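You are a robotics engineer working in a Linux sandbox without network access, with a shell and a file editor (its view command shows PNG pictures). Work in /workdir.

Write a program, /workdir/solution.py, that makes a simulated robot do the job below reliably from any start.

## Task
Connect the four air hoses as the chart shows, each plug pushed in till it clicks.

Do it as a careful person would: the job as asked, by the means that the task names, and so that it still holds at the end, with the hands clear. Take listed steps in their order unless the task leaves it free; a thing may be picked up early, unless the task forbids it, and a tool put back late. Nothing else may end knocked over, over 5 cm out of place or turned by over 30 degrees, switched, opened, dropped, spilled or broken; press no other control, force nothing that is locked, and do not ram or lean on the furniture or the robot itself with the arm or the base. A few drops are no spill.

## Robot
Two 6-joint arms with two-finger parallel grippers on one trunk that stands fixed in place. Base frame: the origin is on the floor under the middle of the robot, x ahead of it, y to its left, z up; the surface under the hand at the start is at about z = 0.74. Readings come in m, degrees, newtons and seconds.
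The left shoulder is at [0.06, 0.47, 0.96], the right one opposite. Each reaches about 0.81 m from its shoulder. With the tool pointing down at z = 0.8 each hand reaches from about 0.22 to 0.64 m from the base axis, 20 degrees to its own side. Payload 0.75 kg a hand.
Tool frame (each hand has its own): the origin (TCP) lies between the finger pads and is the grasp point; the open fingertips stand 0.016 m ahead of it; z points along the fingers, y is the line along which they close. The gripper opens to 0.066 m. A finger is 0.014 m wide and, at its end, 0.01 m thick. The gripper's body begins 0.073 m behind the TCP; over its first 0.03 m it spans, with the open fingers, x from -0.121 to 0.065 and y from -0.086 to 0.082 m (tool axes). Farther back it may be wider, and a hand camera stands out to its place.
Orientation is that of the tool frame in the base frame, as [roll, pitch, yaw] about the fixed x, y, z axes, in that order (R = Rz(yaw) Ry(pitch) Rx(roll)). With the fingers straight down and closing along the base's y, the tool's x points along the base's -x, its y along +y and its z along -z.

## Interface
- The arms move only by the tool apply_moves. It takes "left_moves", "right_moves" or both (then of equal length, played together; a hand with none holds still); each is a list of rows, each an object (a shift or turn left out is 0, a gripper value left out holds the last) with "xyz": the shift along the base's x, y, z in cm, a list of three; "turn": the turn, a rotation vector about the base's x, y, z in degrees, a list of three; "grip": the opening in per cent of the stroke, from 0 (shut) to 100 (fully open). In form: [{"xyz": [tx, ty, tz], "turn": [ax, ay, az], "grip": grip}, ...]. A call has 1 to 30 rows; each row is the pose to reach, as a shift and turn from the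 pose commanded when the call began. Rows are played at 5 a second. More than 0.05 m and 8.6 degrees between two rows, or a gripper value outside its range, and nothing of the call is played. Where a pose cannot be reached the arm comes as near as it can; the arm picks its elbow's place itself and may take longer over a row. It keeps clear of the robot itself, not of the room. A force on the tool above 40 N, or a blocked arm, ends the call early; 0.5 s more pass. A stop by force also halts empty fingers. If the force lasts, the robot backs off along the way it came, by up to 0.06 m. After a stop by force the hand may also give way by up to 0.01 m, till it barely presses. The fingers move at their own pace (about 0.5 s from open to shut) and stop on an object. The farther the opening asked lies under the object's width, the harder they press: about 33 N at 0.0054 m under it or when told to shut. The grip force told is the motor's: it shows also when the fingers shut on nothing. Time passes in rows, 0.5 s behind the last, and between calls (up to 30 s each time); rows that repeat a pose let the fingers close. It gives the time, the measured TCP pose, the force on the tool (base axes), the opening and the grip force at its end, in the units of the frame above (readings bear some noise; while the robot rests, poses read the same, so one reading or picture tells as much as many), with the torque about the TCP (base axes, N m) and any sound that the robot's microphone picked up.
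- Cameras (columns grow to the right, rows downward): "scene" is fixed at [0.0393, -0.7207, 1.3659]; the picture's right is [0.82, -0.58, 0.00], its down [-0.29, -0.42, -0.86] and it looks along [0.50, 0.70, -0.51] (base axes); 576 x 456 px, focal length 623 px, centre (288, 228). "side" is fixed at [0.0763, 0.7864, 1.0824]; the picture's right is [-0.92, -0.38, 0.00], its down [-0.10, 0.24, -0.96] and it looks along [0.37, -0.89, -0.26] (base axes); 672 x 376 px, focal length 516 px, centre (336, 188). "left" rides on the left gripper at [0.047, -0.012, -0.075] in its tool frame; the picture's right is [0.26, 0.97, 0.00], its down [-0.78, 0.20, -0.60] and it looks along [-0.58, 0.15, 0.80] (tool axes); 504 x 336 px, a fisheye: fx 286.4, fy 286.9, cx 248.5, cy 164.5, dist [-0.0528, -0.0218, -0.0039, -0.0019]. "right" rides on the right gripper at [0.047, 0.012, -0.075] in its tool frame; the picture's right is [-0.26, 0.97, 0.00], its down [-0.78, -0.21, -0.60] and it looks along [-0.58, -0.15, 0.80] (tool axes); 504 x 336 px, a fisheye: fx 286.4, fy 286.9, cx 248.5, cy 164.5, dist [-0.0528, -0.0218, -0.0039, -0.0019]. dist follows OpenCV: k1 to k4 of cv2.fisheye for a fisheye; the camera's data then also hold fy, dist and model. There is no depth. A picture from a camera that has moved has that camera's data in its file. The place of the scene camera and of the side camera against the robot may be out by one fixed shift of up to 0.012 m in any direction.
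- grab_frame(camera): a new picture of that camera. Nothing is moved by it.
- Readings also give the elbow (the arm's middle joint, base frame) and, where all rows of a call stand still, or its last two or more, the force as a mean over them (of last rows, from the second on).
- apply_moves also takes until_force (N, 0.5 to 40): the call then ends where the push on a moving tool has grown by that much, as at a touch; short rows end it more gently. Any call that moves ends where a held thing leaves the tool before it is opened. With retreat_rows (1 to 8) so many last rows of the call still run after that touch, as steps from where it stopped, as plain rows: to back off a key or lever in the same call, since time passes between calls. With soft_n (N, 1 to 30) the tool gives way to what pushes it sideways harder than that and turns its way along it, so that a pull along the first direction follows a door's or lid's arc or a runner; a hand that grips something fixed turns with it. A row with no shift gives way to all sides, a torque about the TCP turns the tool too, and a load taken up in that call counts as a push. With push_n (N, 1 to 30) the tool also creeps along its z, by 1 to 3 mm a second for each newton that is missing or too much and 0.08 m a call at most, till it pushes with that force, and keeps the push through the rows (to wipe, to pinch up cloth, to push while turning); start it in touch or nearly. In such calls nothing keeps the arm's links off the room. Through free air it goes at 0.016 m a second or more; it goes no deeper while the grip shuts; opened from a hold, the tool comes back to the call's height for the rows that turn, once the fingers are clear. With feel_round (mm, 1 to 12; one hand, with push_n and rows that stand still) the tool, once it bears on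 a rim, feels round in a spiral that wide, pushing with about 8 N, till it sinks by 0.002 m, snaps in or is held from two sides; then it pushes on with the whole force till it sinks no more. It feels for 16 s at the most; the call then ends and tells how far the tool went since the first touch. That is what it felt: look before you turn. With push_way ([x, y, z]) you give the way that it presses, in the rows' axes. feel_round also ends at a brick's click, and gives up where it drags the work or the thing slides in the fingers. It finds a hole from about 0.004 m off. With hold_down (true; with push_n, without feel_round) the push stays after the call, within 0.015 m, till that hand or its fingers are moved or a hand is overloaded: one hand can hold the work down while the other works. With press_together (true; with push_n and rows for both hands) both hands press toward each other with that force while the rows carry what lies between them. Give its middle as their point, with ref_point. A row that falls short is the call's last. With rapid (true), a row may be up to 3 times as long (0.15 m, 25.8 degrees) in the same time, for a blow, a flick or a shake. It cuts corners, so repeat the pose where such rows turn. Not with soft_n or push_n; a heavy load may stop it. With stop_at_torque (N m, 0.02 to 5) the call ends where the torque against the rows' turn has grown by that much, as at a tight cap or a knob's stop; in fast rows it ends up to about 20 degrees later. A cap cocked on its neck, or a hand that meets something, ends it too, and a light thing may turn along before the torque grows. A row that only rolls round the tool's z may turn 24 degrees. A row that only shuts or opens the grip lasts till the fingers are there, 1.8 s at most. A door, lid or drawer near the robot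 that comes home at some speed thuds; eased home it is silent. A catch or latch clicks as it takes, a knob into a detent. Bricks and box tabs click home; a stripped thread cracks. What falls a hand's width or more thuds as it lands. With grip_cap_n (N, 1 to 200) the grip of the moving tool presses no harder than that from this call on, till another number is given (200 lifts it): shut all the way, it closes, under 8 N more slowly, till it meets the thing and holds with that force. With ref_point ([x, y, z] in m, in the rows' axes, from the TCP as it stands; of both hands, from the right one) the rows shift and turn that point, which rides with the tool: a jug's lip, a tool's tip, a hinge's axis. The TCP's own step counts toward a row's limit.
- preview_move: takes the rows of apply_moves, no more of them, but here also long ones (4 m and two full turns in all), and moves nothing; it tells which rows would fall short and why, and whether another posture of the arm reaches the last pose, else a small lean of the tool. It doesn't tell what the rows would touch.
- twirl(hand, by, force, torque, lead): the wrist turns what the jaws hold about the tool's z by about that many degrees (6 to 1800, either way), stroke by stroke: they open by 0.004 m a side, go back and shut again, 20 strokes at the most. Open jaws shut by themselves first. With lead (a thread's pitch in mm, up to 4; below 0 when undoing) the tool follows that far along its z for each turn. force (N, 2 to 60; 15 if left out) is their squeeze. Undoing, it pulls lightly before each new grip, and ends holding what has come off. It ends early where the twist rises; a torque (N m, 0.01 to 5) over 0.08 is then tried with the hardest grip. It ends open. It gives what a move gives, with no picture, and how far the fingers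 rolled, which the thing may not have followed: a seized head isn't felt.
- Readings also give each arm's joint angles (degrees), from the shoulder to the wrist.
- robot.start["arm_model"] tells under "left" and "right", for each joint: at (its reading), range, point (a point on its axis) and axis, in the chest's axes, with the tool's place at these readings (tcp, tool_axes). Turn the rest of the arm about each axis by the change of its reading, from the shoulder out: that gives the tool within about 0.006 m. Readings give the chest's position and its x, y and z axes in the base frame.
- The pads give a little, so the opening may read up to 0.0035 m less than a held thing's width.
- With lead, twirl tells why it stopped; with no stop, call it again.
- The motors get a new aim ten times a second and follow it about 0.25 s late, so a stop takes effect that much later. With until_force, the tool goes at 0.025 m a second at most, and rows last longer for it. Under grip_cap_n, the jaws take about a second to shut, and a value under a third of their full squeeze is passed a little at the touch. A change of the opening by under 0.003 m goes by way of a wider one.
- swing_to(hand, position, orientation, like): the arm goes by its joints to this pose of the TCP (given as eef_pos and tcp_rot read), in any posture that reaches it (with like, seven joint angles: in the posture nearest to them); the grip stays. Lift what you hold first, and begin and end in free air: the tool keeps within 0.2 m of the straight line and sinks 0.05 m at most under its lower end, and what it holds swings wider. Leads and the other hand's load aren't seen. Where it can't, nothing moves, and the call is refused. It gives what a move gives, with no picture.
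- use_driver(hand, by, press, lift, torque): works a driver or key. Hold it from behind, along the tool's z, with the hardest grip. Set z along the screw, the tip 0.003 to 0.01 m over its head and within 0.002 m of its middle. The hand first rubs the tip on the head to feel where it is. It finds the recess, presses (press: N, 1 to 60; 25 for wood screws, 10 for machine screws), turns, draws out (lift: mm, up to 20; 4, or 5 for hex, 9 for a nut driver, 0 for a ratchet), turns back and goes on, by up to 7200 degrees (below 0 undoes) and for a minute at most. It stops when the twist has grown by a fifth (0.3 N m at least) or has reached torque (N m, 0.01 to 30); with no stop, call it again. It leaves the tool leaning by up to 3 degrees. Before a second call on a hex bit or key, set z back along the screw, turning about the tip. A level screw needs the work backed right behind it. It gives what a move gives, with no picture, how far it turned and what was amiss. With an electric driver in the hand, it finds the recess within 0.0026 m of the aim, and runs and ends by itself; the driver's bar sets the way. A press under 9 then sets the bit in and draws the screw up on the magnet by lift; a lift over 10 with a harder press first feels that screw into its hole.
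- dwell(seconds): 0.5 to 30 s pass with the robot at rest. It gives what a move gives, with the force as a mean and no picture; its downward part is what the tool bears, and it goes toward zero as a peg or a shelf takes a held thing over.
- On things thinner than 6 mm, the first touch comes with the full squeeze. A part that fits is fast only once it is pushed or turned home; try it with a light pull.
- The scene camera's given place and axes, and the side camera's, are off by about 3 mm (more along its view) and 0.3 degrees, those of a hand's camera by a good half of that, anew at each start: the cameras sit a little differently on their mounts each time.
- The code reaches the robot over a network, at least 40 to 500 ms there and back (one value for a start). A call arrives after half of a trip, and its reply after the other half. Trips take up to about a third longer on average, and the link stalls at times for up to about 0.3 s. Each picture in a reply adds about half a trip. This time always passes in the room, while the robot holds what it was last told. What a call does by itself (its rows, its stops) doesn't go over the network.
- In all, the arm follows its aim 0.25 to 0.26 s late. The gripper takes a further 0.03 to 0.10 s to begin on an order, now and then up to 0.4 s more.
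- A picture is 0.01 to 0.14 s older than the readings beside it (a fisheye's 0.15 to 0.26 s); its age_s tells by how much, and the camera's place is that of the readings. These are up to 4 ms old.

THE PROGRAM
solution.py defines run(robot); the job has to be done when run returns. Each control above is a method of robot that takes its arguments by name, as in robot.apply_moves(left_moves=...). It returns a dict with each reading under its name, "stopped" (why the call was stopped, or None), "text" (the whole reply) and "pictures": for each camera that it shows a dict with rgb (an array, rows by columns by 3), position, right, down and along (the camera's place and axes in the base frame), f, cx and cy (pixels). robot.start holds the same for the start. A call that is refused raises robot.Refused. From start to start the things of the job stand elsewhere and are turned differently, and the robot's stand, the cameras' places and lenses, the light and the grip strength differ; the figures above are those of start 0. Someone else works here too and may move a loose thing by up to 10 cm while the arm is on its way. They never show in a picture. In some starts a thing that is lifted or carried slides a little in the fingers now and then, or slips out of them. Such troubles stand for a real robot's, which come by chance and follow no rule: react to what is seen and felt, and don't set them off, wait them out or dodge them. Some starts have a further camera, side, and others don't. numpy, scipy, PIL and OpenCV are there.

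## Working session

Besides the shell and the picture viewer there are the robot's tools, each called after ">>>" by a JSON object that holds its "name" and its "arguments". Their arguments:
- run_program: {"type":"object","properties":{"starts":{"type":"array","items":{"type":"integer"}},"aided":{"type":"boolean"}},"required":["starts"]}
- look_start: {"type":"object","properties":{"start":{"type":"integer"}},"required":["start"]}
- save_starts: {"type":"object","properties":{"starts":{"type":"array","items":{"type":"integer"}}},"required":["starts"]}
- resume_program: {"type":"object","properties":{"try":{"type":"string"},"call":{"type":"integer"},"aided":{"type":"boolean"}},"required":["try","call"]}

Start 0 reads:
time_s: 0.0
left_eef_pos: [0.3777, 0.1756, 1.0017]
left_tcp_rot: [179.5, -0.7, 179.9]
left_wrist_force: [-0.5, 0.6, -0.4]
left_torque: [0.0, -0.06, 0.0]
left_width: 0.0662
left_grasp_force: 0.0
left_joint angles: [42.7, 15.6, 0.0, 80.4, 0.2, 84.9, 42.5]
left_elbow: [0.16, 0.3735, 1.2327]
right_eef_pos: [0.2648, -0.1163, 1.0913]
right_tcp_rot: [-179.2, -0.4, -179.7]
right_wrist_force: [-0.1, -0.1, 0.2]
right_torque: [0.02, -0.02, -0.02]
right_width: 0.066
right_grasp_force: 0.0
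right_joint angles: [60.0, 11.0, 0.0, 69.8, 0.0, 100.1, 59.7]
right_elbow: [0.1174, -0.3683, 1.2412]
chest position: [-0.0001, -0.0, 0.9598]
chest axes: [[1.0, 0.0004, 0.0], [-0.0004, 1.0, 0.0], [0.0, 0.0, 1.0]]
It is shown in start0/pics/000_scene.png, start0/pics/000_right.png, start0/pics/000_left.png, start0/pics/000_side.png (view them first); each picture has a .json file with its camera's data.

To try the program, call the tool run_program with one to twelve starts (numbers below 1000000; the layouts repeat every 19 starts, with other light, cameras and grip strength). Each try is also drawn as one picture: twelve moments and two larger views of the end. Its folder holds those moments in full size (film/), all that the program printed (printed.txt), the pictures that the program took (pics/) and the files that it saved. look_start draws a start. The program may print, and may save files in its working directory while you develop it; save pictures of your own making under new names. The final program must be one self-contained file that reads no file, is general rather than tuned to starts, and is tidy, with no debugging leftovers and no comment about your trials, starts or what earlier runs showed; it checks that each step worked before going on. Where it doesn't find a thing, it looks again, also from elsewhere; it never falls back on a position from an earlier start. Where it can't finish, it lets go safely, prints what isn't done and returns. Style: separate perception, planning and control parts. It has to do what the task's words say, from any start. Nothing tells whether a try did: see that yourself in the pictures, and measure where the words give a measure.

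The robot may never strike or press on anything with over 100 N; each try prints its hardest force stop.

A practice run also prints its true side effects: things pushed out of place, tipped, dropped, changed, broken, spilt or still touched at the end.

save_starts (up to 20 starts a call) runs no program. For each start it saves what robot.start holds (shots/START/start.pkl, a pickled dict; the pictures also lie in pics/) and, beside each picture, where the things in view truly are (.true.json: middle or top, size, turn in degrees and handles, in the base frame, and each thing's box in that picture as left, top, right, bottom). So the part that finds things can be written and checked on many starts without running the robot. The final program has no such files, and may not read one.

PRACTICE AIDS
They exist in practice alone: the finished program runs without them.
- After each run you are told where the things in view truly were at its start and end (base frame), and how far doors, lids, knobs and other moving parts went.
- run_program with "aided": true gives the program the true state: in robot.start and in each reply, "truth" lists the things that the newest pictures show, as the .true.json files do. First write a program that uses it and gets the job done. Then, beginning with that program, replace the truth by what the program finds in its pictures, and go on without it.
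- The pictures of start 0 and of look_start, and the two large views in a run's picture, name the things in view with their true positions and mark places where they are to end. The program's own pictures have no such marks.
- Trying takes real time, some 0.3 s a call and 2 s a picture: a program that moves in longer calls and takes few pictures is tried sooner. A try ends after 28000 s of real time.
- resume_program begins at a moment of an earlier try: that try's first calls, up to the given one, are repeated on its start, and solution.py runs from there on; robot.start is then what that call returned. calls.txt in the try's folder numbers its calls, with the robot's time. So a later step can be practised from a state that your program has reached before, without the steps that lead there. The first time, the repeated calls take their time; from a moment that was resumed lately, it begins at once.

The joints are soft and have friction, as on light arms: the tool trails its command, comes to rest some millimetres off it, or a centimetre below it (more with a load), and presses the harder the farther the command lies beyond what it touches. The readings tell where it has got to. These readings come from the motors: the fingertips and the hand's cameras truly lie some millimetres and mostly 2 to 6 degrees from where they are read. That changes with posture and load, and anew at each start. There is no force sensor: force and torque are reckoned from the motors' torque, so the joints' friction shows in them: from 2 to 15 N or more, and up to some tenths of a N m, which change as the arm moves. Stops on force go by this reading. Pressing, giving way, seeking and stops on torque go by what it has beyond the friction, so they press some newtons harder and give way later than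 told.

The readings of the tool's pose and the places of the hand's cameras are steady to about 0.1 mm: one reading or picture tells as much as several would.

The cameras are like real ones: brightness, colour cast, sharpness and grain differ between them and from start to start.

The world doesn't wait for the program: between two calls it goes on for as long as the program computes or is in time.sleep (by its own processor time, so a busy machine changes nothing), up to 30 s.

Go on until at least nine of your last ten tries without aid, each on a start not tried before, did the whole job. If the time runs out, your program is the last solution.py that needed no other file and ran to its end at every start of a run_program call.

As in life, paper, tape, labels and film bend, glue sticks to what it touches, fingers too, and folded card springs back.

```bash
cd /workdir; ls -laR . | head -50; cat start0/pics/*.json; nproc; free -g; python3 -c "import cv2, scipy, numpy; print(cv2.__version__, scipy.__version__, numpy.__version__)"; pip list 2>/dev/null
```

```text
.:
total 16
drwxr-xr-x  4 agent agent 4096 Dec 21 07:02 .
drwxr-xr-x 22 root  root  4096 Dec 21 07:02 ..
drwxr-xr-x  2 agent agent 4096 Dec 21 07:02 pics
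drwxr-xr-x  3 agent agent 4096 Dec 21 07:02 start0

./pics:
total 8
drwxr-xr-x 2 agent agent 4096 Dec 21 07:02 .
drwxr-xr-x 4 agent agent 4096 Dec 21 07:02 ..

./start0:
total 12
drwxr-xr-x 3 agent agent 4096 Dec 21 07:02 .
drwxr-xr-x 4 agent agent 4096 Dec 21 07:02 ..
drwxr-xr-x 2 agent agent 4096 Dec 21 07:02 pics

./start0/pics:
total 1212
drwxr-xr-x 2 agent agent   4096 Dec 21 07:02 .
drwxr-xr-x 3 agent agent   4096 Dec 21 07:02 ..
-rw-r--r-- 1 agent agent    276 Jan  1  1970 000_left.json
-rw-r--r-- 1 agent agent 230427 Jan  1  1970 000_left.png
-rw-r--r-- 1 agent agent    278 Jan  1  1970 000_right.json
-rw-r--r-- 1 agent agent 249077 Jan  1  1970 000_right.png
-rw-r--r-- 1 agent agent    198 Jan  1  1970 000_scene.json
-rw-r--r-- 1 agent agent 385896 Jan  1  1970 000_scene.png
-rw-r--r-- 1 agent agent    198 Jan  1  1970 000_side.json
-rw-r--r-- 1 agent agent 343626 Jan  1  1970 000_side.png
{"position": [0.3329, 0.1633, 1.0782], "right": [-0.2538, 0.9672, 0.0115], "down": [0.7841, 0.1988, 0.588], "along": [0.5664, 0.1582, -0.8088], "f": 286.4, "cx": 248.5, "cy": 164.5, "fy": 286.9, "dist": [-0.0528, -0.0218, -0.0039, -0.0019], "model": "fisheye", "age_s": 0.183}{"position": [0.2179, -0.1037, 1.1668], "right": [0.2508, 0.9679, -0.0156], "down": [0.7816, -0.1931, 0.5931], "along": [0.5711, -0.161, -0.805], "f": 286.4, "cx": 248.5, "cy": 164.5, "fy": 286.9, "dist": [-0.0528, -0.0218, -0.0039, -0.0019], "model": "fisheye", "age_s": 0.163}{"position": [0.0393, -0.7207, 1.3659], "right": [0.8161, -0.5778, 0.0], "down": [-0.2941, -0.4154, -0.8608], "along": [0.4974, 0.7025, -0.509], "f": 622.7, "cx": 288.0, "cy": 228.0, "age_s": 0.075}{"position": [0.0763, 0.7864, 1.0824], "right": [-0.9246, -0.3809, 0.0], "down": [-0.1005, 0.2441, -0.9645], "along": [0.3674, -0.8918, -0.264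], "f": 516.5, "cx": 336.0, "cy": 188.0, "age_s": 0.065}2
               total        used        free      shared  buff/cache   available
Mem:               3           0           3           0           0           3
Swap:              0           0           0
4.12.0 1.16.1 2.3.5
```

View /workdir/start0/pics/000_scene.png

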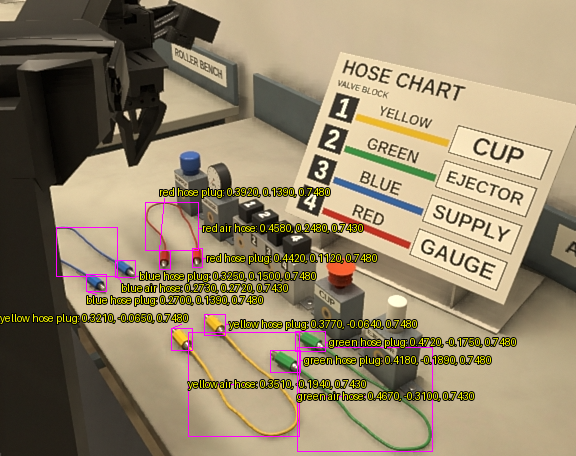

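View /workdir/start0/pics/000_right.png

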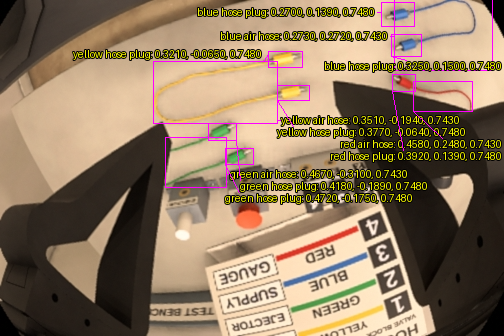

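View /workdir/start0/pics/000_left.png

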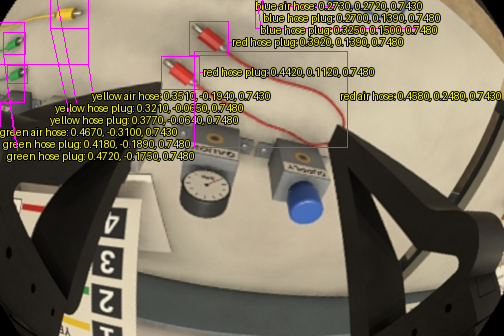

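View /workdir/start0/pics/000_side.png

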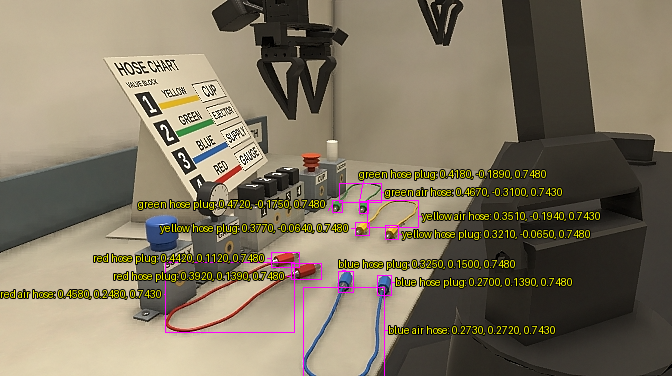

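>>> {"name": "save_starts", "arguments": {"starts": [0,1,2,3,4,5,6,7,8,9,10,11,12,13,14,15,16,17,18]}}

```text
shots/0: start.pkl, pics/000_scene.true.json, pics/000_right.true.json, pics/000_left.true.json, pics/000_side.true.json
shots/1: start.pkl, pics/000_scene.true.json, pics/000_right.true.json, pics/000_left.true.json, pics/000_side.true.json
shots/2: start.pkl, pics/000_scene.true.json, pics/000_right.true.json, pics/000_left.true.json, pics/000_side.true.json
shots/3: start.pkl, pics/000_scene.true.json, pics/000_right.true.json, pics/000_left.true.json, pics/000_side.true.json
shots/4: start.pkl, pics/000_scene.true.json, pics/000_right.true.json, pics/000_left.true.json, pics/000_side.true.json
shots/5: start.pkl, pics/000_scene.true.json, pics/000_right.true.json, pics/000_left.true.json, pics/000_side.true.json
shots/6: start.pkl, pics/000_scene.true.json, pics/000_right.true.json, pics/000_left.true.json, pics/000_side.true.json
shots/7: start.pkl, pics/000_scene.true.json, pics/000_right.true.json, pics/000_left.true.json, pics/000_side.true.json
shots/8: start.pkl, pics/000_scene.true.json, pics/000_right.true.json, pics/000_left.true.json, pics/000_side.true.json
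shots/9: start.pkl, pics/000_scene.true.json, pics/000_right.true.json, pics/000_left.true.json, pics/000_side.true.json
shots/10: start.pkl, pics/000_scene.true.json, pics/000_right.true.json, pics/000_left.true.json, pics/000_side.true.json
shots/11: start.pkl, pics/000_scene.true.json, pics/000_right.true.json, pics/000_left.true.json, pics/000_side.true.json
shots/12: start.pkl, pics/000_scene.true.json, pics/000_right.true.json, pics/000_left.true.json, pics/000_side.true.json
shots/13: start.pkl, pics/000_scene.true.json, pics/000_right.true.json, pics/000_left.true.json, pics/000_side.true.json
shots/14: start.pkl, pics/000_scene.true.json, pics/000_right.true.json, pics/000_left.true.json, pics/000_side.true.json
shots/15: start.pkl, pics/000_scene.true.json, pics/000_right.true.json, pics/000_left.true.json, pics/000_side.true.json
shots/16: start.pkl, pics/000_scene.true.json, pics/000_right.true.json, pics/000_left.true.json, pics/000_side.true.json
shots/17: start.pkl, pics/000_scene.true.json, pics/000_right.true.json, pics/000_left.true.json, pics/000_side.true.json
shots/18: start.pkl, pics/000_scene.true.json, pics/000_right.true.json, pics/000_left.true.json, pics/000_side.true.json
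```

```bash
cd /workdir; ls shots/0 shots/0/pics; cat shots/0/pics/000_scene.true.json; echo; python3 -c "
import pickle
d=pickle.load(open('shots/0/start.pkl','rb'))
for k,v in d.items():
    if k=='pictures':
        for c,p in v.items(): print(c,{kk:(vv if kk!='rgb' else vv.shape) for kk,vv in p.items()})
    else: print(k,v)
"; for i in $(seq 0 18); do ls shots/$i/pics/*.png | wc -l; done
```

```text
shots/0:
pics
start.pkl

shots/0/pics:
000_left.json
000_left.png
000_left.true.json
000_right.json
000_right.png
000_right.true.json
000_scene.json
000_scene.png
000_scene.true.json
000_side.json
000_side.png
000_side.true.json
{"time_s": 0.0, "things": [{"name": "blue air hose", "centre": [0.273, 0.272, 0.743], "corners": [[0.237, 0.35, 0.742], [0.266, 0.162, 0.748], [0.321, 0.172, 0.748], [0.288, 0.355, 0.742]], "top_z": 0.748, "box": [56, 227, 117, 276]}, {"name": "blue hose plug", "centre": [0.27, 0.139, 0.748], "size": [0.017, 0.017, 0.05], "yaw": 14.0, "tilt": 90, "foot_top_z": [0.74, 0.757], "box": [86, 274, 106, 291]}, {"name": "blue hose plug", "centre": [0.325, 0.15, 0.748], "size": [0.017, 0.017, 0.05], "yaw": 14.0, "tilt": 90, "foot_top_z": [0.74, 0.757], "box": [115, 260, 135, 277]}, {"name": "yellow air hose", "centre": [0.351, -0.194, 0.743], "corners": [[0.322, -0.088, 0.748], [0.331, -0.28, 0.742], [0.376, -0.279, 0.742], [0.378, -0.087, 0.748]], "top_z": 0.748, "box": [188, 332, 299, 436]}, {"name": "yellow hose plug", "centre": [0.321, -0.065, 0.748], "size": [0.017, 0.017, 0.05], "yaw": 4.0, "tilt": 90, "foot_top_z": [0.74, 0.757], "box": [171, 328, 192, 350]}, {"name": "yellow hose plug", "centre": [0.377, -0.064, 0.748], "size": [0.017, 0.017, 0.05], "yaw": 4.0, "tilt": 90, "foot_top_z": [0.74, 0.757], "box": [204, 314, 225, 335]}, {"name": "red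 air hose", "centre": [0.458, 0.248, 0.743], "corners": [[0.403, 0.159, 0.748], [0.453, 0.132, 0.748], [0.495, 0.329, 0.742], [0.455, 0.336, 0.742]], "top_z": 0.748, "box": [145, 202, 198, 250]}, {"name": "red hose plug", "centre": [0.392, 0.139, 0.748], "size": [0.017, 0.017, 0.05], "yaw": -26.0, "tilt": 90, "foot_top_z": [0.74, 0.757], "box": [159, 250, 170, 269]}, {"name": "red hose plug", "centre": [0.442, 0.112, 0.748], "size": [0.017, 0.017, 0.05], "yaw": -25.0, "tilt": 90, "foot_top_z": [0.74, 0.757], "box": [192, 248, 202, 267]}, {"name": "green air hose", "centre": [0.467, -0.31, 0.743], "corners": [[0.424, -0.211, 0.748], [0.448, -0.389, 0.742], [0.497, -0.391, 0.742], [0.478, -0.198, 0.748]], "top_z": 0.748, "box": [297, 347, 432, 451]}, {"name": "green hose plug", "centre": [0.418, -0.189, 0.748], "size": [0.017, 0.017, 0.05], "yaw": 16.0, "tilt": 90, "foot_top_z": [0.74, 0.757], "box": [270, 350, 300, 372]}, {"name": "green hose plug", "centre": [0.472, -0.175, 0.748], "size": [0.017, 0.017, 0.05], "yaw": 17.0, "tilt": 90, "foot_top_z": [0.74, 0.757], "box": [295, 331, 325, 351]}]}
stopped None
text time_s: 0.0
left_eef_pos: [0.3777, 0.1756, 1.0017]
left_tcp_rot: [179.5, -0.7, 179.9]
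left_wrist_force: [-0.5, 0.6, -0.4]
left_torque: [0.0, -0.06, 0.0]
left_width: 0.0662
left_grasp_force: 0.0
left_joint angles: [42.7, 15.6, 0.0, 80.4, 0.2, 84.9, 42.5]
left_elbow: [0.16, 0.3735, 1.2327]
right_eef_pos: [0.2648, -0.1163, 1.0913]
right_tcp_rot: [-179.2, -0.4, -179.7]
right_wrist_force: [-0.1, -0.1, 0.2]
right_torque: [0.02, -0.02, -0.02]
right_width: 0.066
right_grasp_force: 0.0
right_joint angles: [60.0, 11.0, 0.0, 69.8, 0.0, 100.1, 59.7]
right_elbow: [0.1174, -0.3683, 1.2412]
chest position: [-0.0001, -0.0, 0.9598]
chest axes: [[1.0, 0.0004, 0.0], [-0.0004, 1.0, 0.0], [0.0, 0.0, 1.0]]
time_s 0.0
left_eef_pos [0.3777, 0.1756, 1.0017]
left_tcp_rot [179.5, -0.7, 179.9]
left_wrist_force [-0.5, 0.6, -0.4]
left_torque [0.0, -0.06, 0.0]
left_width 0.0662
left_grasp_force 0.0
left_joint angles [42.7, 15.6, 0.0, 80.4, 0.2, 84.9, 42.5]
left_elbow [0.16, 0.3735, 1.2327]
right_eef_pos [0.2648, -0.1163, 1.0913]
right_tcp_rot [-179.2, -0.4, -179.7]
right_wrist_force [-0.1, -0.1, 0.2]
right_torque [0.02, -0.02, -0.02]
right_width 0.066
right_grasp_force 0.0
right_joint angles [60.0, 11.0, 0.0, 69.8, 0.0, 100.1, 59.7]
right_elbow [0.1174, -0.3683, 1.2412]
chest position [-0.0001, -0.0, 0.9598]
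chest axes [[1.0, 0.0004, 0.0], [-0.0004, 1.0, 0.0], [0.0, 0.0, 1.0]]
scene {'position': array([ 0.0393, -0.7207,  1.3659]), 'right': array([ 0.8161, -0.5778,  0.    ]), 'down': array([-0.2941, -0.4154, -0.8608]), 'along': array([ 0.4974,  0.7025, -0.509 ]), 'f': 622.7, 'cx': 288.0, 'cy': 228.0, 'age_s': 0.075, 'rgb': (456, 576, 3)}
right {'position': array([ 0.2179, -0.1037,  1.1668]), 'right': array([ 0.2508,  0.9679, -0.0156]), 'down': array([ 0.7816, -0.1931,  0.5931]), 'along': array([ 0.5711, -0.161 , -0.805 ]), 'f': 286.4, 'cx': 248.5, 'cy': 164.5, 'fy': 286.9, 'dist': array([-0.0528, -0.0218, -0.0039, -0.0019]), 'model': 'fisheye', 'age_s': 0.163, 'rgb': (336, 504, 3)}
left {'position': array([0.3329, 0.1633, 1.0782]), 'right': array([-0.2538,  0.9672,  0.0115]), 'down': array([0.7841, 0.1988, 0.588 ]), 'along': array([ 0.5664,  0.1582, -0.8088]), 'f': 286.4, 'cx': 248.5, 'cy': 164.5, 'fy': 286.9, 'dist': array([-0.0528, -0.0218, -0.0039, -0.0019]), 'model': 'fisheye', 'age_s': 0.183, 'rgb': (336, 504, 3)}
side {'position': array([0.0763, 0.7864, 1.0824]), 'right': array([-0.9246, -0.3809,  0.    ]), 'down': array([-0.1005,  0.2441, -0.9645]), 'along': array([ 0.3674, -0.8918, -0.264 ]), 'f': 516.5, 'cx': 336.0, 'cy': 188.0, 'age_s': 0.065, 'rgb': (376, 672, 3)}
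arm_model {'left': {'at': [42.74, 15.63, 0.0, 80.42, 0.17, 84.86, 42.51], 'range': [[-175.0, 175.0], [-104.0, 70.0], [0.0, 0.0], [2.0, 178.0], [-175.0, 175.0], [-105.0, 126.0], [-175.0, 175.0]], 'point': [[0.06, 0.47, -0.0481], [0.06, 0.47, 0.0], [0.06, 0.47, 0.0], [0.1615, 0.3762, 0.2729], [0.3075, 0.2412, 0.2518], [0.3806, 0.1738, 0.2413], [0.3792, 0.1747, 0.1365]], 'axis': [[0.0, 0.0, -1.0], [0.6787, 0.7344, 0.0], [0.0, 0.0, 0.0], [0.6787, 0.7344, 0.0], [-0.7304, 0.6749, 0.1053], [0.6784, 0.7346, -0.0029], [0.0136, -0.0086, 0.9999]], 'slides': [False, False, False, False, False, False, False], 'tcp': [0.3779, 0.1755, 0.0416], 'tool_axes': [[-0.9999, 0.0029, 0.0129], [0.003, 1.0, 0.0086], [-0.0129, 0.0086, -0.9999]]}, 'right': {'at': [59.96, 11.01, 0.0, 69.77, 0.02, 100.15, 59.66], 'range': [[-175.0, 175.0], [-104.0, 70.0], [0.0, 0.0], [2.0, 178.0], [-175.0, 175.0], [-105.0, 126.0], [-175.0, 175.0]], 'point': [[0.06, -0.47, -0.048], [0.06, -0.47, 0.0], [0.06, -0.47, 0.0], [0.1179, -0.3698, 0.2831], [0.2168, -0.1989, 0.3151], [0.2662, -0.1134, 0.3311], [0.2653, -0.1149, 0.2264]], 'axis': [[0.0, 0.0, 1.0], [-0.8657, 0.5006, 0.0], [0.0, 0.0, 0.0], [-0.8657, 0.5006, 0.0], [0.4941, 0.8545, 0.1601], [-0.8657, 0.5005, 0.0004], [-0.0085, -0.0139, -0.9999]], 'slides': [False, False, False, False, False, False, False], 'tcp': [0.2646, -0.1162, 0.1314], 'tool_axes': [[-1.0, -0.0045, 0.0078], [-0.0046, 0.9999, -0.0139], [-0.0077, -0.0139, -0.9999]]}}
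4
4
4
4
4
4
4
4
4
4
4
4
4
4
4
4
4
4
4
```

```bash
cd /workdir; mkdir -p v; cat > mont.py <<'E'
import cv2, numpy as np, sys
def mont(ims, cols, out, scale=1, labels=None):
    h=max(i.shape[0] for i in ims); w=max(i.shape[1] for i in ims)
    rows=(len(ims)+cols-1)//cols
    M=np.zeros((rows*h,cols*w,3),np.uint8)
    for k,i in enumerate(ims):
        if i.ndim==2: i=cv2.cvtColor(i,cv2.COLOR_GRAY2BGR)
        i=i.copy()
        if labels: cv2.putText(i,str(labels[k]),(4,16),0,0.55,(255,0,255),2)
        M[k//cols*h:k//cols*h+i.shape[0],k%cols*w:k%cols*w+i.shape[1]]=i
    if scale!=1: M=cv2.resize(M,None,fx=scale,fy=scale,interpolation=cv2.INTER_CUBIC if scale>1 else cv2.INTER_AREA)
    cv2.imwrite(out,M)
if __name__=='__main__':
    out=sys.argv[1]; cols=int(sys.argv[2]); sc=float(sys.argv[3])
    mont([cv2.imread(f) for f in sys.argv[4:]],cols,out,sc,[ '/'.join(f.split('/')[-3:]).replace('/pics','').replace('.png','') for f in sys.argv[4:]])
E
python3 mont.py v/a.png 3 1 shots/{0,1,2,3,4,5,6,7,8}/pics/000_scene.png; python3 mont.py v/b.png 3 1 shots/{9,10,11,12,13,14,15,16,17}/pics/000_scene.png;  python3 mont.py v/c.png 1 2.5 shots/0/pics/000_scene.png;  python3 mont.py v/d.png 1 2.5 shots/0/pics/000_side.png
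```

```text
(no output)
```

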